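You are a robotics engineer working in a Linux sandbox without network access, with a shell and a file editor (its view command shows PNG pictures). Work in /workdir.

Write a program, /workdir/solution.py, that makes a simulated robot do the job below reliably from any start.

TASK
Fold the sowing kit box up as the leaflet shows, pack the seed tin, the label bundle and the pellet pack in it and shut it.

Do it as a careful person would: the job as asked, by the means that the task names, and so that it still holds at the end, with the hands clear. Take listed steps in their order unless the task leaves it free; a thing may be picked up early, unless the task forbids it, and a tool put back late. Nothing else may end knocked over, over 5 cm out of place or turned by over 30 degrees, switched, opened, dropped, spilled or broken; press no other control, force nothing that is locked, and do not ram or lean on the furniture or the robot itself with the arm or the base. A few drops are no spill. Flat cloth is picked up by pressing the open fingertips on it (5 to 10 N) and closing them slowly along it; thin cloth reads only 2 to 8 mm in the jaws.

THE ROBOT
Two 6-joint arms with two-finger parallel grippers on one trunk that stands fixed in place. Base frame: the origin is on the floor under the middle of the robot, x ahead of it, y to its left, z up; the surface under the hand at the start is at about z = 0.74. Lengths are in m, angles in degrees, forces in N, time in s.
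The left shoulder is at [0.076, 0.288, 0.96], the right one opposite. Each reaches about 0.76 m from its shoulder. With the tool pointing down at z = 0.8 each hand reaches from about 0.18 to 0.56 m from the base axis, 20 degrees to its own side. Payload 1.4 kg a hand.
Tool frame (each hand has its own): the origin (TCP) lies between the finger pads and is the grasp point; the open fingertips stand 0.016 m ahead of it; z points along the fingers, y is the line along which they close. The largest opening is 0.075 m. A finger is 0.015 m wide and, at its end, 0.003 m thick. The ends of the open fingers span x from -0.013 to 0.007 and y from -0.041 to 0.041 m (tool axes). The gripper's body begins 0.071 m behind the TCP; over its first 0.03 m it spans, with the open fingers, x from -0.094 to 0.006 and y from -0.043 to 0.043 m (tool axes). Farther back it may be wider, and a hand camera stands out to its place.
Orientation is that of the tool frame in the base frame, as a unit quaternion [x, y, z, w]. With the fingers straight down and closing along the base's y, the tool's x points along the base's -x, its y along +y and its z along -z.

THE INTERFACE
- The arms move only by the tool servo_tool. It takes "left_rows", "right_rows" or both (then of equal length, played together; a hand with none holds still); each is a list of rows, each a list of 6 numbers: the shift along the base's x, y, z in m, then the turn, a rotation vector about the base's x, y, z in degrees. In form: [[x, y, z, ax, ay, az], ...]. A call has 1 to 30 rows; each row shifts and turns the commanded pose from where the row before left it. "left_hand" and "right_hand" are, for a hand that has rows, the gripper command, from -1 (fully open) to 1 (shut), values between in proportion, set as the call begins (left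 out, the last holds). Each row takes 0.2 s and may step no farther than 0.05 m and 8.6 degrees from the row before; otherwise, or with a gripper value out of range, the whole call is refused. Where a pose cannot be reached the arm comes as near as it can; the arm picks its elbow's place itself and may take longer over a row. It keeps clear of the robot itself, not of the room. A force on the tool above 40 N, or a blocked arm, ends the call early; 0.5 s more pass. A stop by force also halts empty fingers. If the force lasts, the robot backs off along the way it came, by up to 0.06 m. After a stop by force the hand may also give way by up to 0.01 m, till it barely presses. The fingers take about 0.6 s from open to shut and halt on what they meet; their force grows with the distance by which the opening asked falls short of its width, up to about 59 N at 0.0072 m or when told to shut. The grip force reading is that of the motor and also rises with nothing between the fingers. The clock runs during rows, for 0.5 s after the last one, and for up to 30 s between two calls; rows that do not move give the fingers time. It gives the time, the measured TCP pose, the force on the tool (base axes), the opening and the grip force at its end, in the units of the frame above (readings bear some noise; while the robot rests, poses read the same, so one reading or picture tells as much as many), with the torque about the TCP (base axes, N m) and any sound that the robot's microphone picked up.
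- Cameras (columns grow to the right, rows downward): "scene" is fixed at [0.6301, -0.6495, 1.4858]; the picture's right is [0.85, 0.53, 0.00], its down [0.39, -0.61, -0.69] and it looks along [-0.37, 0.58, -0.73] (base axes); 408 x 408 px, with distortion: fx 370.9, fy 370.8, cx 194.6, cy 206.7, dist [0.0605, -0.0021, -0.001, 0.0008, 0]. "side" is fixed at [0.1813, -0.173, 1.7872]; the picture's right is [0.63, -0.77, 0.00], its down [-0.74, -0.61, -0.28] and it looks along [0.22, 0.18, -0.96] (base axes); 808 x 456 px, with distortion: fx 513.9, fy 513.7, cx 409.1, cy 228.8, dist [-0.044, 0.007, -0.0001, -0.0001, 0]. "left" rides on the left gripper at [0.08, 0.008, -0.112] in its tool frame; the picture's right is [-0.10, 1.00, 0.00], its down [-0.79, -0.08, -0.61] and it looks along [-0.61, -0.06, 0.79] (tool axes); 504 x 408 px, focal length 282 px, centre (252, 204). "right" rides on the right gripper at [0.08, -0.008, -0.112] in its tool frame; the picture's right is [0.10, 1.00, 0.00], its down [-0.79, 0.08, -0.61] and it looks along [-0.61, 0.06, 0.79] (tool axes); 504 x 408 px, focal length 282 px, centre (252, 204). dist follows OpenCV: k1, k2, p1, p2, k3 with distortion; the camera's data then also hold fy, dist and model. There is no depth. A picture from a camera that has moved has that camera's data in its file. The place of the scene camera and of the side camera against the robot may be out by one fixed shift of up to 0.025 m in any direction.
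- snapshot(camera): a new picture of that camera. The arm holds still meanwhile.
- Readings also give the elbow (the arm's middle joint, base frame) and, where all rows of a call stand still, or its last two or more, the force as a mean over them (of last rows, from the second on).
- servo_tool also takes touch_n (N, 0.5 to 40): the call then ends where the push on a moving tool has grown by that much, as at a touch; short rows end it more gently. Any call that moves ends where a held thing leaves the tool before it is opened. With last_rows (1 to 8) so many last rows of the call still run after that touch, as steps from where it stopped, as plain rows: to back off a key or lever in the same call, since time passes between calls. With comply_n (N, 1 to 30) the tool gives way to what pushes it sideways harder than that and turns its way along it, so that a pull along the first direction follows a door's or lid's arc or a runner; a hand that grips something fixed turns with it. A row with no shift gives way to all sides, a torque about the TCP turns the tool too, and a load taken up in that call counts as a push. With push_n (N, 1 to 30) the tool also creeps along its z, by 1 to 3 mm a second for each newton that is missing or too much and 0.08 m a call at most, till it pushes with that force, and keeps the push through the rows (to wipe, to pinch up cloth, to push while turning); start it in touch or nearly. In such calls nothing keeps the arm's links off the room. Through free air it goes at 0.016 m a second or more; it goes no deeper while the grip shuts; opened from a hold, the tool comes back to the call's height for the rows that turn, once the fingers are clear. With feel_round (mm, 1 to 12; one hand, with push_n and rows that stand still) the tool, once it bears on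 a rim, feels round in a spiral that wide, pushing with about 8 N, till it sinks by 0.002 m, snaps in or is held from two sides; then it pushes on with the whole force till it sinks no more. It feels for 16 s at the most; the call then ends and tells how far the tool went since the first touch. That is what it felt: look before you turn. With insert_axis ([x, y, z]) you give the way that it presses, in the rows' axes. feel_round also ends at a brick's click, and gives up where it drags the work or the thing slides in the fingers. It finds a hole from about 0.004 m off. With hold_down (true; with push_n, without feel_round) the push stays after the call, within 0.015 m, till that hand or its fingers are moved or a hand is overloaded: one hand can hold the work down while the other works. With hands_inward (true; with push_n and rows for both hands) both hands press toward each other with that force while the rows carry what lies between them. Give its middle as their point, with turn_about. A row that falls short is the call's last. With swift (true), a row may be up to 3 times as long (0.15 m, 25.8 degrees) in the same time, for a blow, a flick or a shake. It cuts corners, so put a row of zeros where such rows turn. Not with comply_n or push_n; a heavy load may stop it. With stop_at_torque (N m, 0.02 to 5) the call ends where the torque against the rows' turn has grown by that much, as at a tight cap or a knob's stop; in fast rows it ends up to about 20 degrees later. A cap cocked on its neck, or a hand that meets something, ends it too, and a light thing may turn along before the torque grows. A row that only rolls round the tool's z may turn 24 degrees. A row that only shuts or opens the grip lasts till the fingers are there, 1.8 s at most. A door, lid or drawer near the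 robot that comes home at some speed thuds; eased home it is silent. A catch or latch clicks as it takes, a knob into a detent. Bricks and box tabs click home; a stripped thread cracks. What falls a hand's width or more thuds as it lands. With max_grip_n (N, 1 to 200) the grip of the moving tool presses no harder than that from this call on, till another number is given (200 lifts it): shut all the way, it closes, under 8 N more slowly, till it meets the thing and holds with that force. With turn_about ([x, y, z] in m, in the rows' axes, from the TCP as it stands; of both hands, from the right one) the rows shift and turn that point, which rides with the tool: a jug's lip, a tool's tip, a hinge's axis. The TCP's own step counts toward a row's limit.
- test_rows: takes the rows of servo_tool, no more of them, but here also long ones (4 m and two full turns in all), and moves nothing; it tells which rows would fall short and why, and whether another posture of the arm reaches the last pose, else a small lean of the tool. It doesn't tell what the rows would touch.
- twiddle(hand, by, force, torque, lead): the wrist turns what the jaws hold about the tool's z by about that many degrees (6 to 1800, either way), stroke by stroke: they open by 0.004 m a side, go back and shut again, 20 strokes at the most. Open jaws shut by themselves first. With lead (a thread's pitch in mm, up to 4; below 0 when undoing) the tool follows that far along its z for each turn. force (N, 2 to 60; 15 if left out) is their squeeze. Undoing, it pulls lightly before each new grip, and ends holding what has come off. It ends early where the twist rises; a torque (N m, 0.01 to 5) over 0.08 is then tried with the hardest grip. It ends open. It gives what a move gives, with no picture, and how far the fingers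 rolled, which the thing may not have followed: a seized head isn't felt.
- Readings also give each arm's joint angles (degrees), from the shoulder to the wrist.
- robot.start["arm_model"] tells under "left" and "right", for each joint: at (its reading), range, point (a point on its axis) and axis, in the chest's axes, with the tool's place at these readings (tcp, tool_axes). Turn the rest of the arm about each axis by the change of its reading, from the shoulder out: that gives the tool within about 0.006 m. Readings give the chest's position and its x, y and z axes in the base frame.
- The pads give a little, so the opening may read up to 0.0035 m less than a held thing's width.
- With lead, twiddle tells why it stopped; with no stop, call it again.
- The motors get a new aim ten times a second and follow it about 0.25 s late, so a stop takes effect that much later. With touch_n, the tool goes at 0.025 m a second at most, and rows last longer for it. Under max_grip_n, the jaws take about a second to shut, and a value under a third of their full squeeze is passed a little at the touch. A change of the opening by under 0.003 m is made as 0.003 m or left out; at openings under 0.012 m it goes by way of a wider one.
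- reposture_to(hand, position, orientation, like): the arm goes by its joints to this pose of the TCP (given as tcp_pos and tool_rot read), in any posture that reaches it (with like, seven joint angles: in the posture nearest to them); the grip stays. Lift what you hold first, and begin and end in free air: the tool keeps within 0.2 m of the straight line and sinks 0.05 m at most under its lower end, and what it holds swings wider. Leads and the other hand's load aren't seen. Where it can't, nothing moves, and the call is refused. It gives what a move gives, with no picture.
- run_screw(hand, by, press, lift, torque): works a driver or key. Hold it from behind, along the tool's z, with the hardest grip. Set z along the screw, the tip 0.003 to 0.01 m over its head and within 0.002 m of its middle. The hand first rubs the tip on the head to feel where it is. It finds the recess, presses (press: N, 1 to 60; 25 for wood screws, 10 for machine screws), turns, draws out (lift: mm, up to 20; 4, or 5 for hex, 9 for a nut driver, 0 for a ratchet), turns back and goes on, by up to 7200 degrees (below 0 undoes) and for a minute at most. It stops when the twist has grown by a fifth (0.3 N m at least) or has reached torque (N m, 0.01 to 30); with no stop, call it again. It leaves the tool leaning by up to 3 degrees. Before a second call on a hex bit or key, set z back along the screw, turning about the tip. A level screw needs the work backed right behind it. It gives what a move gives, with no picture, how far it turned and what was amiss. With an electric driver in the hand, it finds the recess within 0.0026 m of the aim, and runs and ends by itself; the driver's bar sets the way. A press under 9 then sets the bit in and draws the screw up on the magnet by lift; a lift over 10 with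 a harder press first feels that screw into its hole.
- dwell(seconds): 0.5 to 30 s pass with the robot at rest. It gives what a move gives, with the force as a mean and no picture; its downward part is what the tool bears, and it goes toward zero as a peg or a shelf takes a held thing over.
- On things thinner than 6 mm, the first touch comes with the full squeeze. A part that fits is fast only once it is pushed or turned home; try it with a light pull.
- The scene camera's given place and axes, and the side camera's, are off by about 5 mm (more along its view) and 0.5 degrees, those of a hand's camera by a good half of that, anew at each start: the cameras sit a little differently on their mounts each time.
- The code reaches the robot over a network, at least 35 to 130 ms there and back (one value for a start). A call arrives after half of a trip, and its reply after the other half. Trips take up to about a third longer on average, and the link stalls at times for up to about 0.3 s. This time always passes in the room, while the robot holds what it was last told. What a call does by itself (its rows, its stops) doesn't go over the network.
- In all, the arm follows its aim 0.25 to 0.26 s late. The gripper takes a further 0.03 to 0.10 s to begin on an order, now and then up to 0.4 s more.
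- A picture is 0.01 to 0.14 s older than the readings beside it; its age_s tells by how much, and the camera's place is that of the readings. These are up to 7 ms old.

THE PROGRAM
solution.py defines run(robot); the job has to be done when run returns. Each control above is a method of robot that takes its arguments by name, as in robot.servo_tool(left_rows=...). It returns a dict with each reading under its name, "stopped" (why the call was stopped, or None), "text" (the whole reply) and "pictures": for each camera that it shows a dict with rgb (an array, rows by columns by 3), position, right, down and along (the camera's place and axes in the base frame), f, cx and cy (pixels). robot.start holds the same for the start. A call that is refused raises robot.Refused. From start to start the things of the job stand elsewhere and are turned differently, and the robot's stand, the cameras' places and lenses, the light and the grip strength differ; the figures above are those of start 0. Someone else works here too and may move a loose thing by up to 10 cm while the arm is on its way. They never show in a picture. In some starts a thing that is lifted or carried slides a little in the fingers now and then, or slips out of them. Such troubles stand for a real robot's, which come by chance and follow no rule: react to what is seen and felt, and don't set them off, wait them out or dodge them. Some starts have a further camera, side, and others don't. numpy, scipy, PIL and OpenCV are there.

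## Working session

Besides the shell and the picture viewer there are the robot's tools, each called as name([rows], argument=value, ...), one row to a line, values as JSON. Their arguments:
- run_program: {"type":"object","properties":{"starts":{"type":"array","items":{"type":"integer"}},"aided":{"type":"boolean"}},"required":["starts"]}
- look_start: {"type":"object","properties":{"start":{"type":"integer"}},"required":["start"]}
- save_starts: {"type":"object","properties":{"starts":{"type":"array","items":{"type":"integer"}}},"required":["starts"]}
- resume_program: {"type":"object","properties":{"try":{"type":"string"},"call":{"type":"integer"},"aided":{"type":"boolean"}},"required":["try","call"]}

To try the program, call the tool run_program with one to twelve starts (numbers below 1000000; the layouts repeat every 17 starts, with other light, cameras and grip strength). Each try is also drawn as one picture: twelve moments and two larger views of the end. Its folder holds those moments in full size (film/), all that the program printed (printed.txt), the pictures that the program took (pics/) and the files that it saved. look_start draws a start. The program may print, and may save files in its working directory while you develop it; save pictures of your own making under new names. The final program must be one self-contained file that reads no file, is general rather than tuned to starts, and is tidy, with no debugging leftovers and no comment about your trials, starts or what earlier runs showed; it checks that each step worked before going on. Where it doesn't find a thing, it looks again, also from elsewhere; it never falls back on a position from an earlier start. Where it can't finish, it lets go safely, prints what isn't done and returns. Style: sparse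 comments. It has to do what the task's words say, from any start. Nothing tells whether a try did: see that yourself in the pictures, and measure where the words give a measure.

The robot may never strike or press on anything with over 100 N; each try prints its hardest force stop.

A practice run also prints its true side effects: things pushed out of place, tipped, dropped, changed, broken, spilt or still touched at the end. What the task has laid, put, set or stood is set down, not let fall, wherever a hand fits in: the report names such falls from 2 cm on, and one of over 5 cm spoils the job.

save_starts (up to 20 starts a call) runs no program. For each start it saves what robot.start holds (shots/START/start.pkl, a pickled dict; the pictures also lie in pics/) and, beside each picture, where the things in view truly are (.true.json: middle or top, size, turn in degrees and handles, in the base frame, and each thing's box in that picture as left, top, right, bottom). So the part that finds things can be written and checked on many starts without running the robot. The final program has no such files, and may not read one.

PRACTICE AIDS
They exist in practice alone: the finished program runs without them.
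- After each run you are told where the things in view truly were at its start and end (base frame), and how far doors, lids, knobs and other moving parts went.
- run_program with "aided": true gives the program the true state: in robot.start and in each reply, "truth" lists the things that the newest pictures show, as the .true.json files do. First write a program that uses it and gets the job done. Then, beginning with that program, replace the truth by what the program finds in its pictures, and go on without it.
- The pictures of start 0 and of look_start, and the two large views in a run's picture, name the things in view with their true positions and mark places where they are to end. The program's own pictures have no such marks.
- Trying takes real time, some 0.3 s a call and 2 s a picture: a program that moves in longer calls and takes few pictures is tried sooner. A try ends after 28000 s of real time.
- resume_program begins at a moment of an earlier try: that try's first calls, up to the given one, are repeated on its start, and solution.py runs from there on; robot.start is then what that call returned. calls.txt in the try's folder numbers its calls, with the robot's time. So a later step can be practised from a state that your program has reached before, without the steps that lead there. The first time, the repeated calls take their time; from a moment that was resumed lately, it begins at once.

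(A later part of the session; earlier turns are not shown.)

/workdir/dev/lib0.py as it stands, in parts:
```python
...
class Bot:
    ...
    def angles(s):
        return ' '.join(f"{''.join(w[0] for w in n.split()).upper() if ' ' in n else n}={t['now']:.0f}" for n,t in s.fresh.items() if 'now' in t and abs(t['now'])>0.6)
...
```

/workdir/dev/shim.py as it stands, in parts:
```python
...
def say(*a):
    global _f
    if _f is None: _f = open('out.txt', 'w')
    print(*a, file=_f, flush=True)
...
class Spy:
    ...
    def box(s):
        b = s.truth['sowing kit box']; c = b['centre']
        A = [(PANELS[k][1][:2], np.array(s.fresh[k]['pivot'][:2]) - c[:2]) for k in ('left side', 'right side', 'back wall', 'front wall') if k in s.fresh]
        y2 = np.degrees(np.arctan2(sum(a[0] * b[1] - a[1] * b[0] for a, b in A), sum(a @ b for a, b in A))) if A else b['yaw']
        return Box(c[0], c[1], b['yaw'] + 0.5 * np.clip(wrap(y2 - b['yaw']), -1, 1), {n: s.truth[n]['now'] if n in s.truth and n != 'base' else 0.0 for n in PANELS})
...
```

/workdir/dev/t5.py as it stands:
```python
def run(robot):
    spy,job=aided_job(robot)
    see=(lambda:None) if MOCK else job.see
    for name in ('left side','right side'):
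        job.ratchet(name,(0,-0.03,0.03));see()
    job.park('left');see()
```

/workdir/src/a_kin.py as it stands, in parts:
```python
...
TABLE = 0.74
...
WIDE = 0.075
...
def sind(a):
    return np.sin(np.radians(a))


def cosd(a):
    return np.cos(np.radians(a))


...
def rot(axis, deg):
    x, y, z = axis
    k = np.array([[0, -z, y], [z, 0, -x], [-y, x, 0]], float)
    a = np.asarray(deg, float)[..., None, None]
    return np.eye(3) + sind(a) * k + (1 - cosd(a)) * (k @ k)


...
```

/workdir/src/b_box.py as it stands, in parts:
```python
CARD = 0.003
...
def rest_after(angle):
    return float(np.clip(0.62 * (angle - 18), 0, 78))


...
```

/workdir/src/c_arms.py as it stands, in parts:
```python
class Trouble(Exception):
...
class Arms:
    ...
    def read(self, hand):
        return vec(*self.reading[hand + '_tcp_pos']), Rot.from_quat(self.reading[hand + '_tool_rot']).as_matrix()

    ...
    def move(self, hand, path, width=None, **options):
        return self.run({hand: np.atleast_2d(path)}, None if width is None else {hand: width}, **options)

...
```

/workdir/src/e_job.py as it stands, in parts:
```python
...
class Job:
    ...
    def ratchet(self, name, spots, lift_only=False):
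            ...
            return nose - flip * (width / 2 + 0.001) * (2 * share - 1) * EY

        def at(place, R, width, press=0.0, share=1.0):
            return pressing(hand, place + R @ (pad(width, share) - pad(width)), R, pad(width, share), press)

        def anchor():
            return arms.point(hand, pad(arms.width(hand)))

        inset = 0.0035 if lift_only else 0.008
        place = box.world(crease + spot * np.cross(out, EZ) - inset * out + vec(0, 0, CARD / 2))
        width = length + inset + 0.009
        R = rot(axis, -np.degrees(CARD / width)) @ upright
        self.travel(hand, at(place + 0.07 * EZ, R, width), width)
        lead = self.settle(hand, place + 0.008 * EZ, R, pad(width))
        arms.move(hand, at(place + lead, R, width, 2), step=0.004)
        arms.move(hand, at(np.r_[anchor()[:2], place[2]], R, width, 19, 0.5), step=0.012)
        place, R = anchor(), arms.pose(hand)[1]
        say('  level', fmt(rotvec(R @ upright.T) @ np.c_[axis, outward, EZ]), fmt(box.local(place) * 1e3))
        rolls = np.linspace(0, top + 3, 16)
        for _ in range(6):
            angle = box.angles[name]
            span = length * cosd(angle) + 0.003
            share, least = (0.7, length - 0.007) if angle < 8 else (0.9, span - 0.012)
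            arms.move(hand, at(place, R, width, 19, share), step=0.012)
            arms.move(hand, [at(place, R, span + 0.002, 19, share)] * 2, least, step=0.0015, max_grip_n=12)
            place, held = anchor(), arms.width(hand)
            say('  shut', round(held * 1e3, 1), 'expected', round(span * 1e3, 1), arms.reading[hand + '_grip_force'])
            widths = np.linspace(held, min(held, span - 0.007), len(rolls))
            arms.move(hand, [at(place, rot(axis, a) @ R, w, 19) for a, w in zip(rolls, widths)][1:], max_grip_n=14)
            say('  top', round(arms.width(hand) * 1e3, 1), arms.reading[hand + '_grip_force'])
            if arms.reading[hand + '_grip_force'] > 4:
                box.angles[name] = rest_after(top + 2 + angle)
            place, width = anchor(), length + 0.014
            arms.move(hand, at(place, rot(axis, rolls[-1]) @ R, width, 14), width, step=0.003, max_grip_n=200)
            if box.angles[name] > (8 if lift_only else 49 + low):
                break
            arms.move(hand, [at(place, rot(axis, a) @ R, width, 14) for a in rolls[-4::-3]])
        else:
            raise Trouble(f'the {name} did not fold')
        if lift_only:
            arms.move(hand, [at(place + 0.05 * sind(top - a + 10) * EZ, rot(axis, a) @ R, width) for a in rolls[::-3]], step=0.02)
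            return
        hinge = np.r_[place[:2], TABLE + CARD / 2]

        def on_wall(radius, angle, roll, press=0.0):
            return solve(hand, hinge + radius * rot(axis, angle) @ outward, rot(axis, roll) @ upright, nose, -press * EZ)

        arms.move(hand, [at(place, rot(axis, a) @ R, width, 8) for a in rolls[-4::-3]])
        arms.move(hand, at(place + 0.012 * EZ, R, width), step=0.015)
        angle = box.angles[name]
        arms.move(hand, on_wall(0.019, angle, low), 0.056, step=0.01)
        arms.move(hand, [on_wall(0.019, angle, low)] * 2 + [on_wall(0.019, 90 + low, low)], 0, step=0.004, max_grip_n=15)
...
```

resume_program(try="023_start0", call=22, aided=true)

```text
start 0: the program crashed; ended at 186 s after 69 calls; force stops 0; side effects: kit box is still touched; kit box right side is still touched; picture: runs/026_start0/film.png
truly, at the start (base frame, m): sowing kit box middle [0.406, 0.093, 0.741], turned 16.0 degrees; seed tin middle [0.613, -0.158, 0.75], turned 118.0 degrees; sowing kit box inside top [0.406, 0.094, 0.743], turned 16.0 degrees; label bundle middle [0.431, -0.2, 0.749], turned -17.0 degrees; pellet pack middle [0.342, -0.332, 0.75], turned -178.0 degrees; sowing kit box left side middle [0.305, 0.063, 0.741], turned to -0.0 degrees (shut 90.0, open 0.0); sowing kit box left back ear middle [0.277, 0.159, 0.741], turned to 0.0 degrees (shut 90.0, open 0.0); sowing kit box left front ear middle [0.334, -0.036, 0.741], turned to -0.0 degrees (shut 90.0, open 0.0); sowing kit box back wall middle [0.378, 0.189, 0.741], turned to -0.0 degrees (shut 90.0, open 0.0); sowing kit box front wall middle [0.435, -0.004, 0.741], turned to -0.0 degrees (shut 90.0, open 0.0); sowing kit box wall top middle [0.442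, -0.03, 0.741], turned to -0.0 degrees (shut 90.0, open 0.0); sowing kit box inner wall middle [0.45, -0.056, 0.741], turned to 0.0 degrees (shut 90.0, open 0.0); sowing kit box right side middle [0.508, 0.122, 0.741], turned to -0.0 degrees (shut 90.0, open 0.0); sowing kit box left lid wing middle [0.258, 0.257, 0.741], turned to 0.0 degrees (shut 90.0, open 0.0); sowing kit box lid middle [0.351, 0.281, 0.741], turned to 0.0 degrees (shut 90.0, open 0.0); sowing kit box right back ear middle [0.479, 0.218, 0.741], turned to 0.0 degrees (shut 90.0, open 0.0)
truly, at the end (base frame, m): sowing kit box middle [0.422, 0.089, 0.741], turned 17.0 degrees; seed tin middle [0.613, -0.158, 0.75], turned 118.0 degrees; sowing kit box inside top [0.421, 0.091, 0.743], turned 17.0 degrees; label bundle middle [0.431, -0.2, 0.749], turned -17.0 degrees; pellet pack middle [0.342, -0.332, 0.75], turned -178.0 degrees; sowing kit box right side middle [0.516, 0.118, 0.758], turned to 43.9 degrees (shut 90.0, open 0.0); sowing kit box right back ear middle [0.487, 0.214, 0.758], turned to 0.2 degrees (shut 90.0, open 0.0); sowing kit box right front ear middle [0.546, 0.02, 0.758], turned to 0.5 degrees (shut 90.0, open 0.0); sowing kit box back wall middle [0.392, 0.186, 0.742], turned to 0.2 degrees (shut 90.0, open 0.0); leaflet middle [0.672, 0.172, 0.873], turned -79.0 degrees; sowing kit box front wall middle [0.451, -0.007, 0.742], turned to 0.4 degrees (shut 90.0, open 0.0); sowing kit box right lid wing middle [0.455, 0.308, 0.742], turned to 0.0 degrees (shut 90.0, open 0.0); sowing kit box wall top middle [0.459, -0.033, 0.742], turned to -0.5 degrees (shut 90.0, open 0.0); sowing kit box left side middle [0.336, 0.063, 0.764], turned to 70.2 degrees (shut 90.0, open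 0.0); sowing kit box inner wall middle [0.466, -0.057, 0.751], turned to 22.9 degrees (shut 90.0, open 0.0); sowing kit box lid middle [0.365, 0.277, 0.742], turned to -0.2 degrees (shut 90.0, open 0.0)
truly, parts that move: sowing kit box left side turns from 90 (shut) to 0 (open) degrees: -0 at the start, -0 to 136.7 on the way, 70.2 at the end; sowing kit box left back ear turns from 90 (shut) to 0 (open) degrees: 0 at the start, -1.6 to 0.4 on the way, -1.2 at the end; sowing kit box left front ear turns from 90 (shut) to 0 (open) degrees: -0 at the start, -2.1 to -0 on the way, -1.3 at the end; sowing kit box back wall turns from 90 (shut) to 0 (open) degrees: -0 at the start, -0.5 to 0.5 on the way, 0.2 at the end; sowing kit box front wall turns from 90 (shut) to 0 (open) degrees: -0 at the start, -0.2 to 0.7 on the way, 0.4 at the end; sowing kit box wall top turns from 90 (shut) to 0 (open) degrees: -0 at the start, -0.6 to -0 on the way, -0.5 at the end; sowing kit box inner wall turns from 90 (shut) to 0 (open) degrees: 0 at the start, 0 to 23.1 on the way, 22.9 at the end; sowing kit box right side turns from 90 (shut) to 0 (open) degrees: -0 at the start, -0 to 84.8 on the way, 43.9 at the end
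Traceback (most recent call last):
  File "solution.py", line 856, in run
    job.ratchet(name,(0,-0.03,0.03));see()
    ~~~~~~~~~~~^^^^^^^^^^^^^^^^^^^^^
  File "solution.py", line 568, in ratchet
    raise Trouble(f'the {name} did not fold')
<run_path>.Trouble: the right side did not fold
```

```bash
cd /workdir; ./of
```

```text
== box 406 92 16.0 WT=-1 IW=23
ratchet left side left -1 -20 -0.03 -15 47
  level [-2.1 -0.3 0.1] [-77.3 -25.2 2.5]
#8 L[-105 -31 3] w51 f[1 -1 -20]  box 403 91 16.0
  shut 51.4 expected 51.8 12.1
#9 L[-96 -29 19] w44 f[1 -2 -19] LS=50 box 404 91 16.0
  top 44.0 9.5
#10 L[-103 -31 27] w62 f[-3 -0 -14] LS=20
#11 L[-117 -33 5] w63 f[2 1 -17] LS=14
#12 L[-119 -32 4] w63 f[1 -1 -21] LS=13 box 404 91 16.0 tilt1
#13 L[-108 -32 4] w44 f[1 -0 -20] LS=12 box 402 90 15.8 tilt1
  shut 44.0 expected 49.1 9.2
#14 L[-96 -32 19] w43 f[0 -2 -20] LS=60 box 402 90 15.8
  top 42.9 11.2
#15 L[-102 -33 26] w62 f[-2 -0 -13] LS=27
#16 L[-115 -34 4] w63 f[-2 0 -16] LS=25
#18 L[-105 -33 3] w42 f[2 -0 -22]  box 399 88 15.0
  shut 42.2 expected 44.8 13.6
#19 L[-94 -33 18] w39 f[0 -2 -21] LS=77
  top 38.9 12.0
#20 L[-102 -35 26] w62 f[-1 -1 -14] LS=38 box 399 89 15.1
#21 L[-115 -38 5] w63 f[-0 0 -13] LS=37
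#22 L[-112 -35 10] w63 f[-1 1 1]  box 398 89 14.9
#24 L[-87 -34 22] w3 f[1 -2 -0] LS=73 box 402 88 16.7
#25 L[-87 -33 22] w2 f[1 -2 -1]  box 402 88 16.9
#27 L[-67 -31 13] w2 f[3 -3 -7] FW=1 LS=137 LFE=-2 LBE=-2 RFE=1 box 403 87 15.8
#28 L[-86 -35 23] w2 f[1 -2 -7] LS=80 LFE=-1 LBE=-1 box 403 88 16.1
#29 L[-91 -28 16] w50 f[-1 -0 -1] LS=71
== box 403 88 16.1 FW=1 WT=-1 IW=23 LS=71 LFE=-1 LBE=-1 RFE=1
ratchet right side left 1 0 -0.03 0 56
  level [-2.4 0.0 0.1] [73.8 28.4 0.9]
#41 L[101 27 -1] w54 f[-1 0 -19]  box 405 88 16.1
  shut 54.4 expected 51.8 11.3
#42 L[89 27 21] w41 f[-1 -1 -17] FW=0 LS=70 RS=14 box 401 86 16.0
  top 41.4 0.0
#45 L[114 26 0] w62 f[-3 1 -18] RS=13
#46 L[105 27 0] w45 f[-2 1 -19]  box 402 86 16.2
  shut 44.8 expected 51.8 16.2
#47 L[92 28 31] w41 f[0 0 1] RS=34 box 403 86 16.2 stopped in row 15 (left hand): the held thing left the tool; the commanded pose is now the measured one
  top 41.4 0.0
#48 L[95 27 29] w61 f[2 -0 -15]  box 403 86 16.1
#49 L[113 27 1] w62 f[5 -2 -12]  box 403 86 16.2
#51 L[104 28 -0] w45 f[2 -1 -18] RS=33 box 409 87 16.2
  shut 45.1 expected 51.8 4.7
#52 L[91 27 21] w41 f[6 -2 -21] WT=0 RS=82
  top 41.4 0.1
#53 L[95 27 30] w61 f[2 1 -17] RS=40
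#54 L[114 27 0] w62 f[2 -1 -14] RS=38
#55 L[113 28 -1] w62 f[-1 2 -21]  box 410 87 16.2
#56 L[103 26 -1] w45 f[-1 1 -22]  box 414 88 16.7
  shut 44.8 expected 51.8 5.1
#57 L[90 26 20] w41 f[5 -2 -22] RS=84 box 414 88 16.8
  top 41.1 0.1
#58 L[95 26 30] w62 f[1 -1 -14] RS=42
#60 L[114 24 -0] w63 f[-2 0 -22] RS=41
#61 L[103 23 -1] w44 f[2 0 -20] RFE=0 box 418 89 16.9
  shut 44.4 expected 51.8 4.7
#62 L[90 24 20] w40 f[5 -0 -19] RS=85
  top 40.3 0.0
#63 L[95 25 30] w61 f[2 1 -16] RS=44
#64 L[114 22 0] w62 f[-1 -1 -14] RS=43
#66 L[103 22 -1] w45 f[-4 -0 -19]  box 421 89 16.9
  shut 44.8 expected 51.8 0.0
#67 L[90 23 21] w41 f[4 -2 -19] RS=84
  top 41.1 0.1
#68 L[94 24 30] w62 f[0 1 -15] RS=45 box 422 89 16.9
#69 L[113 21 0] w63 f[0 -1 -15] RS=44
```

```bash
cd /workdir; python - <<'E'
s=open('src/e_job.py').read()
a=s.index("        for _ in range(6):\n            angle = box.angles[name]"); b=s.index("        else:\n            raise Trouble(f'the {name} did not fold')")
s=s[:a]+'''        for _ in range(6):
            angle = box.angles[name]
            span = length * cosd(angle) + inset
            share = 0.75 if angle < 8 else 0.9
            arms.move(hand, at(place, R, width, 22, share), step=0.012)
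            arms.move(hand, [at(place, R, span, 22, share)] * 2, span - inset - 0.008, step=0.0015, max_grip_n=9)
            place, held = anchor(), arms.width(hand)
            say('  shut', round(held * 1e3, 1), 'expected', round(span * 1e3, 1), arms.reading[hand + '_grip_force'])
            for part in np.split(rolls[1:], 3):
                arms.move(hand, [at(place, rot(axis, a) @ R, arms.width(hand) - 0.001, 22) for a in part])
                say('    grip', arms.reading[hand + '_grip_force'])
            if arms.reading[hand + '_grip_force'] > 3:
                box.angles[name] = rest_after(top + np.degrees(np.arcsin(min(sind(angle) + 0.7 * inset / length, 1))))
            place, width = anchor(), min(length + inset + 0.012, WIDE)
            arms.move(hand, at(place, rot(axis, rolls[-1]) @ R, width, 14), width, step=0.003, max_grip_n=200)
            if box.angles[name] > (8 if lift_only else 49 + low):
                break
            arms.move(hand, [at(place, rot(axis, a) @ R, width, 14) for a in rolls[-4::-3]])
'''+s[b:]
s=s.replace("inset = 0.0035 if lift_only else 0.008","inset = 0.0035 if lift_only else 0.012")
s=s.replace("place[2]], R, width, 19, 0.5)","place[2]], R, width, 20, 0.5)")
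s=s.replace("        hinge = np.r_[place[:2], TABLE + CARD / 2]\n","        hinge = np.r_[(place + 0.006 * outward)[:2], TABLE + CARD / 2]\n")
open('src/e_job.py','w').write(s)
E
./mk dev/t5.py
```

```text
dry ok, calls 57
```

resume_program(try="023_start0", call=22, aided=true)

```text
start 0: the program crashed; ended at 129 s after 47 calls; force stops 4, the hardest at 40 N; side effects: kit box is still touched; kit box left side is still touched; picture: runs/027_start0/film.png
truly, at the start (base frame, m): sowing kit box middle [0.406, 0.093, 0.741], turned 16.0 degrees; seed tin middle [0.613, -0.158, 0.75], turned 118.0 degrees; sowing kit box inside top [0.406, 0.094, 0.743], turned 16.0 degrees; label bundle middle [0.431, -0.2, 0.749], turned -17.0 degrees; pellet pack middle [0.342, -0.332, 0.75], turned -178.0 degrees; sowing kit box left side middle [0.305, 0.063, 0.741], turned to -0.0 degrees (shut 90.0, open 0.0); sowing kit box left back ear middle [0.277, 0.159, 0.741], turned to 0.0 degrees (shut 90.0, open 0.0); sowing kit box left front ear middle [0.334, -0.036, 0.741], turned to -0.0 degrees (shut 90.0, open 0.0); sowing kit box back wall middle [0.378, 0.189, 0.741], turned to -0.0 degrees (shut 90.0, open 0.0); sowing kit box front wall middle [0.435, -0.004, 0.741], turned to -0.0 degrees (shut 90.0, open 0.0); sowing kit box wall top middle [0.442, -0.03, 0.741], turned to -0.0 degrees (shut 90.0, open 0.0); sowing kit box inner wall middle [0.45, -0.056, 0.741], turned to 0.0 degrees (shut 90.0, open 0.0); sowing kit box right side middle [0.508, 0.122, 0.741], turned to -0.0 degrees (shut 90.0, open 0.0); sowing kit box left lid wing middle [0.258, 0.257, 0.741], turned to 0.0 degrees (shut 90.0, open 0.0); sowing kit box lid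 middle [0.351, 0.281, 0.741], turned to 0.0 degrees (shut 90.0, open 0.0); sowing kit box right back ear middle [0.479, 0.218, 0.741], turned to 0.0 degrees (shut 90.0, open 0.0)
truly, at the end (base frame, m): sowing kit box middle [0.401, 0.088, 0.742], turned 17.0 degrees; seed tin middle [0.613, -0.158, 0.75], turned 118.0 degrees; sowing kit box inside top [0.4, 0.09, 0.743], turned 17.0 degrees; label bundle middle [0.431, -0.2, 0.749], turned -17.0 degrees; pellet pack middle [0.342, -0.332, 0.75], turned -178.0 degrees; sowing kit box left side middle [0.303, 0.059, 0.754], turned to 30.2 degrees (shut 90.0, open 0.0); sowing kit box left front ear middle [0.332, -0.039, 0.754], turned to -0.0 degrees (shut 90.0, open 0.0); sowing kit box left back ear middle [0.275, 0.155, 0.754], turned to 0.5 degrees (shut 90.0, open 0.0); sowing kit box front wall middle [0.43, -0.008, 0.742], turned to 0.5 degrees (shut 90.0, open 0.0); sowing kit box wall top middle [0.437, -0.035, 0.742], turned to -0.6 degrees (shut 90.0, open 0.0); sowing kit box inner wall middle [0.444, -0.059, 0.751], turned to 22.9 degrees (shut 90.0, open 0.0); sowing kit box back wall middle [0.372, 0.185, 0.742], turned to 0.1 degrees (shut 90.0, open 0.0); sowing kit box right side middle [0.502, 0.118, 0.742], turned to 0.0 degrees (shut 90.0, open 0.0); sowing kit box left lid wing middle [0.253, 0.252, 0.742], turned to 0.3 degrees (shut 90.0, open 0.0); sowing kit box right front ear middle [0.531, 0.02, 0.742], turned to 0.1 degrees (shut 90.0, open 0.0); sowing kit box lid middle [0.345, 0.277, 0.742], turned to -0.1 degrees (shut 90.0, open 0.0)
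truly, parts that move: sowing kit box left side turns from 90 (shut) to 0 (open) degrees: -0 at the start, -0 to 68.1 on the way, 30.2 at the end; sowing kit box left back ear turns from 90 (shut) to 0 (open) degrees: 0 at the start, 0 to 0.6 on the way, 0.5 at the end; sowing kit box left front ear turns from 90 (shut) to 0 (open) degrees: -0 at the start, -0 to -0 on the way, -0 at the end; sowing kit box back wall turns from 90 (shut) to 0 (open) degrees: -0 at the start, -0 to 0.1 on the way, 0.1 at the end; sowing kit box front wall turns from 90 (shut) to 0 (open) degrees: -0 at the start, -0.2 to 0.5 on the way, 0.5 at the end; sowing kit box wall top turns from 90 (shut) to 0 (open) degrees: -0 at the start, -0.6 to -0 on the way, -0.6 at the end; sowing kit box inner wall turns from 90 (shut) to 0 (open) degrees: 0 at the start, 0 to 23.1 on the way, 22.9 at the end; sowing kit box right side turns from 90 (shut) to 0 (open) degrees: -0 at the start, -0 to -0 on the way, 0 at the end
Traceback (most recent call last):
  File "solution.py", line 856, in run
    job.ratchet(name,(0,-0.03,0.03));see()
    ~~~~~~~~~~~^^^^^^^^^^^^^^^^^^^^^
  File "solution.py", line 568, in ratchet
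    raise Trouble(f'the {name} did not fold')
<run_path>.Trouble: the left side did not fold
```

```bash
cd /workdir; ./of
```

```text
== box 406 92 16.0 WT=-1 IW=23
ratchet left side left -1 -20 -0.03 -15 47
  level [-2.0 -0.5 -0.2] [-74.5 -26.1 2.8]
#7 L[-106 -30 3] w55 f[1 -0 -22] LBE=1 box 402 91 16.0
  shut 55.1 expected 60.8 11.9
#8 L[-101 -30 10] w54 f[2 -0 -23] LS=18
    grip 6.5
#9 L[-96 -30 16] w51 f[0 -1 -22] LS=37
    grip 6.5
#10 L[-91 -29 17] w41 f[1 -2 -22] LS=15 RBE=1 box 403 91 16.1
    grip 0.0
#14 L[-110 -34 6] w61 f[-0 0 -0]  box 402 90 16.0 stopped in row 6 (left hand): the force on the tool passed its limit at 40 N (the readings are from after the stop); the commanded pose is n
  shut 60.7 expected 60.8 0.1
#15 L[-110 -29 12] w63 f[1 0 -23]  box 403 90 16.1
    grip 0.0
    grip 0.0
    grip 0.1
#20 L[-118 -27 2] w72 f[2 -1 -25] LBE=0
#21 L[-110 -33 7] w62 f[-0 -0 0]  box 402 90 16.1 stopped in row 5 (left hand): the force on the tool passed its limit at 40 N (the readings are from after the stop); the commanded pose is n
  shut 62.2 expected 60.8 0.1
    grip 0.1
    grip 0.1
    grip 0.1
#27 L[-119 -26 1] w72 f[3 -1 -26]  box 402 90 16.2
#28 L[-112 -33 7] w66 f[-1 -0 -1]  box 402 89 16.2 stopped in row 3 (left hand): the force on the tool passed its limit at 40 N (the readings are from after the stop); the commanded pose is n
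  shut 65.9 expected 60.8 0.0
#29 L[-112 -28 13] w68 f[1 1 -23]  box 402 89 16.3
    grip 0.0
    grip 0.1
    grip 0.1
#35 L[-110 -31 6] w62 f[-0 0 -3]  box 402 88 16.9 stopped in row 6 (left hand): the force on the tool passed its limit at 40 N (the readings are from after the stop); the commanded pose is n
  shut 62.5 expected 60.8 0.0
    grip 0.0
    grip 0.1
    grip 0.1
#42 L[-107 -26 1] w52 f[1 -2 -26]  box 400 87 16.1
  shut 52.2 expected 60.8 0.1
#43 L[-102 -27 9] w47 f[0 -0 -26] LS=34 box 399 87 16.2
    grip 10.1
#44 L[-99 -28 15] w43 f[0 2 -24] LS=51 box 401 88 16.9
    grip 16.2
#45 L[-94 -28 19] w42 f[-1 1 -23] LS=68
    grip 9.5
#46 L[-105 -27 30] w71 f[0 -1 -16] LS=32
#47 L[-122 -29 4] w72 f[1 -0 -20] LS=30
```

```bash
cd /workdir; ls; ls src dev runs; wc -l src/* dev/*.py; cat mk o of
```

```text
dev
mk
o
of
pics
runs
shots
solution.py
src
start0
tr.py
dev:
col.py
dry.py
e1.py
e2.py
e3.py
e4.py
e5.py
e6.py
feas.py
fit0.py
fit1.py
fit2.py
fr.py
geo.py
hs.py
jl.py
kin.py
kin0.py
lf.py
lib0.py
mont.py
p1.py
poses.json
res.pkl
shim.py
t1.py
t2.py
t3.py
t4.py
t5.py
top.py

runs:
002_start0
003_start0
004_start0
005_start0
006_start0
007_start0
008_start0
009_start0
010_start0
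011_start0
012_start0
013_start0
014_start0
015_start0
016_start0
017_start0
018_start0
019_start0
020_start0
021_start0
022_start0
022_start4
023_start0
024_start0
025_start0
026_start0
027_start0

src:
a_kin.py
b_box.py
c_arms.py
e_job.py
f_two.py
  162 src/a_kin.py
  128 src/b_box.py
  105 src/c_arms.py
  195 src/e_job.py
  202 src/f_two.py
   28 dev/col.py
   29 dev/dry.py
   16 dev/e1.py
   25 dev/e2.py
   25 dev/e3.py
   30 dev/e4.py
   30 dev/e5.py
   27 dev/e6.py
   20 dev/feas.py
   28 dev/fit0.py
   70 dev/fit1.py
   38 dev/fit2.py
   19 dev/fr.py
   29 dev/geo.py
   17 dev/hs.py
    6 dev/jl.py
   24 dev/kin.py
   15 dev/kin0.py
   11 dev/lf.py
  146 dev/lib0.py
   14 dev/mont.py
   18 dev/p1.py
   59 dev/shim.py
    6 dev/t1.py
   16 dev/t2.py
   10 dev/t3.py
    8 dev/t4.py
    6 dev/t5.py
   15 dev/top.py
 1577 total
#!/bin/bash
cd /workdir; cat src/*.py dev/shim.py "$1" > solution.py; python dev/dry.py ${2:-0}
#!/bin/bash
cat $(ls -d /workdir/runs/* | tail -1)/out.txt
#!/bin/bash
/workdir/o | grep -v '^#[0-9]*\( [LR]\[[^]]*\] w[0-9]* f\[[^]]*\]\)* *$'
```

```bash
cd /workdir; cat src/a_kin.py src/b_box.py
```

```text
import itertools

import cv2
import numpy as np
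from scipy.ndimage import gaussian_filter, map_coordinates
from scipy.optimize import least_squares
from scipy.spatial.transform import Rotation as Rot

HANDS = ('left', 'right')
SIDE = {'left': 1, 'right': -1}
OTHER = {'left': 'right', 'right': 'left'}
EX, EY, EZ = np.eye(3)
DOWN = np.diag([-1.0, 1.0, -1.0])
TABLE = 0.74
TIP = 0.016
WIDE = 0.075
WRIST = np.array([0.044, 0.0, 0.1663])
LIMITS = np.array([[-148, 148], [-88, 118], [2, 175], [-88, 88], [-88, 88], [-118, 118]])
STIFFNESS = np.array([80.0, 80.0, 80.0, 10.0, 10.0, 10.0])


def vec(*v):
    return np.array(v, float)


def unit(v):
    v = np.asarray(v, float)
    return v / np.linalg.norm(v, axis=-1, keepdims=True)


def sind(a):
    return np.sin(np.radians(a))


def cosd(a):
    return np.cos(np.radians(a))


def wrap(a, period=360):
    return (a + period / 2) % period - period / 2


def rot(axis, deg):
    x, y, z = axis
    k = np.array([[0, -z, y], [z, 0, -x], [-y, x, 0]], float)
    a = np.asarray(deg, float)[..., None, None]
    return np.eye(3) + sind(a) * k + (1 - cosd(a)) * (k @ k)


def rotvec(R):
    return Rot.from_matrix(R).as_rotvec(degrees=True)


def apply(R, v):
    return (R @ np.asarray(v, float)[..., None])[..., 0]


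def shoulder(hand):
    return vec(0.06, 0.3 * SIDE[hand], 0.96)


def chain(hand, q):
    """Tool position and axes, joint points and joint axes for joint angles q (..., 6)."""
    q = np.asarray(q, float)
    p = np.broadcast_to(shoulder(hand), q.shape[:-1] + (3,))
    R = np.eye(3)
    points, axes = [], []
    links = ((EZ, 0, (0.02, 0, 0)), (EY, 0, (0, 0, 0.264)), (EY, -90, (0.245, 0, 0.06)),
             (EY, -90, (0, 0, -0.074)), (EX, 0, (0, 0, 0)), (EZ, 0, DOWN @ WRIST))
    for i, (axis, zero, link) in enumerate(links):
        R = R @ rot(axis, q[..., i] + zero)
        points.append(p)
        axes.append(R @ axis)
        p = p + R @ np.array(link, float)
    return p, R @ DOWN, np.stack(points, -2), np.stack(axes, -2)


def fk(hand, q):
    return chain(hand, q)[:2]


def ik(hand, p, R):
    """Joint angles for a tool pose, and how far (degrees) they stay from their limits."""
    w = p - R @ WRIST - shoulder(hand)
    turn = np.degrees(np.arctan2(w[..., 1], w[..., 0]))
    M = rot(EZ, -turn) @ R @ DOWN
    pitch = np.degrees(np.arctan2(M[..., 0, 2], M[..., 2, 2]))
    lean = np.degrees(np.arcsin(np.clip(-M[..., 1, 2], -1, 1)))
    roll = np.degrees(np.arctan2(M[..., 1, 0], M[..., 1, 1]))
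    r = np.hypot(w[..., 0], w[..., 1]) - 0.02 + 0.074 * sind(pitch)
    z = w[..., 2] + 0.074 * cosd(pitch)
    upper, fore, d = 0.264, np.hypot(0.245, 0.06), np.hypot(r, z)
    bend = np.arccos(np.clip((d * d - upper ** 2 - fore ** 2) / (2 * upper * fore), -1, 1))
    lift = np.degrees(np.arctan2(r, z) - np.arctan2(fore * np.sin(bend), upper + fore * np.cos(bend)))
    elbow = np.degrees(bend + np.arctan2(0.06, 0.245))
    q = np.stack([turn, lift, elbow, pitch + 180 - lift - elbow, lean, roll], -1)
    return q, np.minimum(joint_room(q), (upper + fore - d) * 500)


def joint_room(q):
    return np.minimum(q - LIMITS[:, 0], LIMITS[:, 1] - q).min(-1)


def jacobian(hand, q, point):
    p, R, points, axes = chain(hand, q)
    return np.cross(axes, p + R @ point - points).T


def hand_spheres(hand, width):
    rows = [(-0.044, 0, -0.10, 0.032), (-0.044, 0, -0.135, 0.032), (-0.044, 0, -0.166, 0.035),
            (-0.078, 0, -0.092, 0.022), (0.085, 0.008 * SIDE[hand], -0.118, 0.026), (0.03, 0, -0.125, 0.012)]
    for s in (-1, 1):
        y = s * width / 2
        rows += [(0.001, y + s * 0.002, 0.010, 0.007), (-0.005, y + s * 0.005, -0.008, 0.013),
                 (-0.008, y + s * 0.012, -0.038, 0.018), (-0.035, y + s * 0.012, -0.042, 0.02),
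                 (-0.015, s * 0.03, -0.072, 0.022), (-0.06, s * 0.03, -0.072, 0.022)]
    return np.array(rows)


def arm_spheres(hand, q, width):
    """Spheres (..., n, 4) that wrap the hand and the forearm."""
    p, R, joints, axes = chain(hand, q)
    s = hand_spheres(hand, width)
    t = vec(0, 0.2, 0.4, 0.6, 0.8, 1)[:, None]
    centres = np.concatenate([p[..., None, :] + s[:, :3] @ np.swapaxes(R, -1, -2),
                              joints[..., 4:5, :] + 0.068 * axes[..., 4:5, :],
                              joints[..., 3:4, :] * (1 - t) + joints[..., 2:3, :] * t], -2)
    radii = np.r_[s[:, 3], 0.043, 0.05, [0.04] * 5]
    return np.concatenate([centres, np.broadcast_to(radii[:, None], centres.shape[:-1] + (1,))], -1)


def sphere_gap(a, b):
    d = np.linalg.norm(a[..., :, None, :3] - b[..., None, :, :3], axis=-1)
    return (d - a[..., :, None, 3] - b[..., None, :, 3]).min((-1, -2))


def trunk_gap(spheres):
    s = spheres[..., :-3, :]
    front = np.where(s[..., 2] - s[..., 3] < 0.87, 0.16, 0.125)
    return (s[..., 0] - s[..., 3] - front).min(-1)


def finger_points(width, levels=25):
    """Points on the fingers' edges (tool frame); the first lies midway between their tips."""
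    rows = [(0.0015, 0, TIP)]
    for z in np.linspace(TIP, -0.058, levels):
        back = max(-0.004 - 0.9 * (TIP - z), -0.056)
        thick = np.interp(z, (-0.058, -0.04, -0.02, 0, TIP), (0.03, 0.024, 0.015, 0.008, 0.003))
        for x in np.linspace(back, 0.007, 2 + int(-back / 0.02)):
            rows += [(x, s * (width / 2 + t), z) for s in (-1, 1) for t in (0, thick)]
    return np.array(rows)


def hand_points(hand, width):
    """Points on the surface of the fingers, the rail, the motor and the camera (tool frame)."""
    rows = list(finger_points(width, 11)[1:])
    rows += itertools.product(np.linspace(-0.08, 0.008, 6), np.linspace(-0.048, 0.048, 7), (-0.062, -0.088))
    rows += itertools.product((-0.094,), (-0.018, 0, 0.018), (-0.075, -0.093, -0.112))
    eye = vec(0.088, 0.008 * SIDE[hand], -0.122)
    rows += [eye + rot(EY, -38) @ d for d in itertools.product((-0.021, 0, 0.021), (-0.021, 0.021), (-0.012, 0.012))]
    rows += [(x, 0, -0.125) for x in (0.01, 0.03, 0.05)]
    return np.array(rows)


CARD = 0.003
CREASE = 2.9
LEAFLET_LEAN = 20.0
LEAFLET_HEIGHT = 0.28


def mirrored(half):
    return half + [(-x, y) for x, y in half[::-1]]


def blank_panels():
    """Name -> (parent, middle of the crease, outward direction, outline) of the flat blank."""
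    panels = {
        'base': (None, (0, 0), (0, 1), mirrored([(81.5, -76.6), (81.5, 76.5)])),
        'front wall': ('base', (0, -76.6), (0, -1), mirrored([(82.5, -124.7), (82.5, -76.6)])),
        'wall top': ('front wall', (0, -124.7), (0, -1), mirrored([(79.5, -131.5), (79.5, -124.7)])),
        'inner wall': ('wall top', (0, -131.5), (0, -1), mirrored([(76.5, -177.8), (79, -131.5)])),
        'back wall': ('base', (0, 76.5), (0, 1), mirrored([(81.5, 76.5), (81.5, 124.3)])),
        'lid': ('back wall', (0, 124.3), (0, 1), mirrored([(77, 124.3), (77, 267.6)])),
        'lid flap': ('lid', (0, 267.6), (0, 1), mirrored([(73, 267.6), (61, 310.1)])),
    }
    right = {
        'side': ('base', (81.5, 0), (1, 0), [(81.5, -73.3), (130.3, -73.3), (130.3, 73.3), (81.5, 73.3)]),
        'front ear': ('side', (106.8, -73.3), (0, -1),
                      [(85, -133.2), (118, -133.2), (128.5, -115), (128.5, -73.3), (85, -73.3)]),
        'back ear': ('side', (106.8, 73.3), (0, 1), [(85, 73.3), (128.5, 73.3), (128.5, 110), (118, 130), (85, 130)]),
        'lid wing': ('lid', (77, 198), (1, 0), [(77, 132), (86, 134.5), (95, 141), (104, 151), (112, 163),
                                                (117.7, 176), (117.7, 247), (77, 262.5)]),
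    }
    for word, s in (('left', -1), ('right', 1)):
        for name, (parent, crease, out, outline) in right.items():
            panels[f'{word} {name}'] = (f'{word} side' if parent == 'side' else parent, (s * crease[0], crease[1]),
                                        (s * out[0], out[1]), [(s * x, y) for x, y in outline[::s]])
    return {name: (parent, vec(*crease, CARD * 500) / 1000, vec(*out, 0), np.array(outline) / 1000)
            for name, (parent, crease, out, outline) in panels.items()}


PANELS = blank_panels()


class Box:
    """Where the box stands and how far each crease is folded."""

    def __init__(self, x, y, yaw, angles=None):
        self.x, self.y, self.yaw = x, y, yaw
        self.angles = dict.fromkeys(PANELS, 0.0) if angles is None else dict(angles)

    def but(self, **angles):
        return Box(self.x, self.y, self.yaw, {**self.angles, **{k.replace('_', ' '): v for k, v in angles.items()}})

    def bent(self, angles):
        return Box(self.x, self.y, self.yaw, {**self.angles, **angles})

    @property
    def axes(self):
        return rot(EZ, self.yaw)

    def world(self, p):
        return np.asarray(p, float) @ self.axes.T + (self.x, self.y, TABLE)

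    def local(self, p):
        return (np.asarray(p, float) - (self.x, self.y, TABLE)) @ self.axes

    def frames(self):
        """Name -> (R, t) that take points of the flat blank to where that panel has them."""
        frames = {}
        for name, (parent, crease, out, _) in PANELS.items():
            if parent is None:
                frames[name] = self.axes, vec(self.x, self.y, TABLE)
            else:
                R, t = frames[parent]
                fold = rot(np.cross(out, EZ), self.angles[name])
                frames[name] = R @ fold, t + R @ (crease - fold @ crease)
        return frames

    def gap(self, points, skip=()):
        """The least distance to the card from each set of points (..., n, 3)."""
        least = np.full(points.shape[:-2], np.inf)
        for name, (R, t) in self.frames().items():
            if name not in skip:
                outline = PANELS[name][3]
                low, high = np.r_[outline.min(0), 0], np.r_[outline.max(0), CARD]
                p = (points - t) @ R
                d = np.maximum(np.maximum(low - p, p - high), 0)
                least = np.minimum(least, np.sqrt((d * d).sum(-1).min(-1)))
        return least

    def flat(self):
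        """The panels that lie on the table."""
        return [n for n, (R, t) in self.frames().items() if R[2, 2] > 0.97 and (R @ PANELS[n][1] + t)[2] < TABLE + 0.01]

    def hinge(self, name):
        """A point on a crease and the axis about which it folds."""
        _, crease, out, _ = PANELS[name]
        R, t = self.frames()[name]
        return R @ crease + t, R @ np.cross(out, EZ)

    def spring(self, name, angle):
        """The moment that holds a crease at an angle, from where it rests now."""
        _, crease, out, outline = PANELS[name]
        edge = outline[np.abs((outline - crease[:2]) @ out[:2]) < 0.001]
        strain = min(angle - self.angles[name], 17.5 + 0.3 * max(angle, 25))
        return CREASE * np.ptp(edge, axis=0).max() * np.radians(strain)


def rest_after(angle):
    return float(np.clip(0.62 * (angle - 18), 0, 78))


def reach_of(name):
    _, crease, out, outline = PANELS[name]
    return ((outline - crease[:2]) @ out[:2]).max()


class Leaflet:
    """The leaflet's stand, as a board that leans back from the line between its two front feet."""

    def __init__(self, right, left):
        self.middle, self.half = (right + left) / 2, np.linalg.norm(left - right) / 2
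        along = unit(left - right)
        self.axes = np.c_[np.cross(along, EZ), along, EZ]

    def gap(self, spheres):
        x, y, z = np.moveaxis((spheres[..., :3] - self.middle) @ self.axes, -1, 0)
        out = np.stack([z * sind(LEAFLET_LEAN) - x * cosd(LEAFLET_LEAN), np.abs(y) - self.half, z - LEAFLET_HEIGHT], -1)
        return (np.linalg.norm(np.maximum(out, 0), axis=-1) + np.minimum(out.max(-1), 0) - spheres[..., 3]).min(-1)
```

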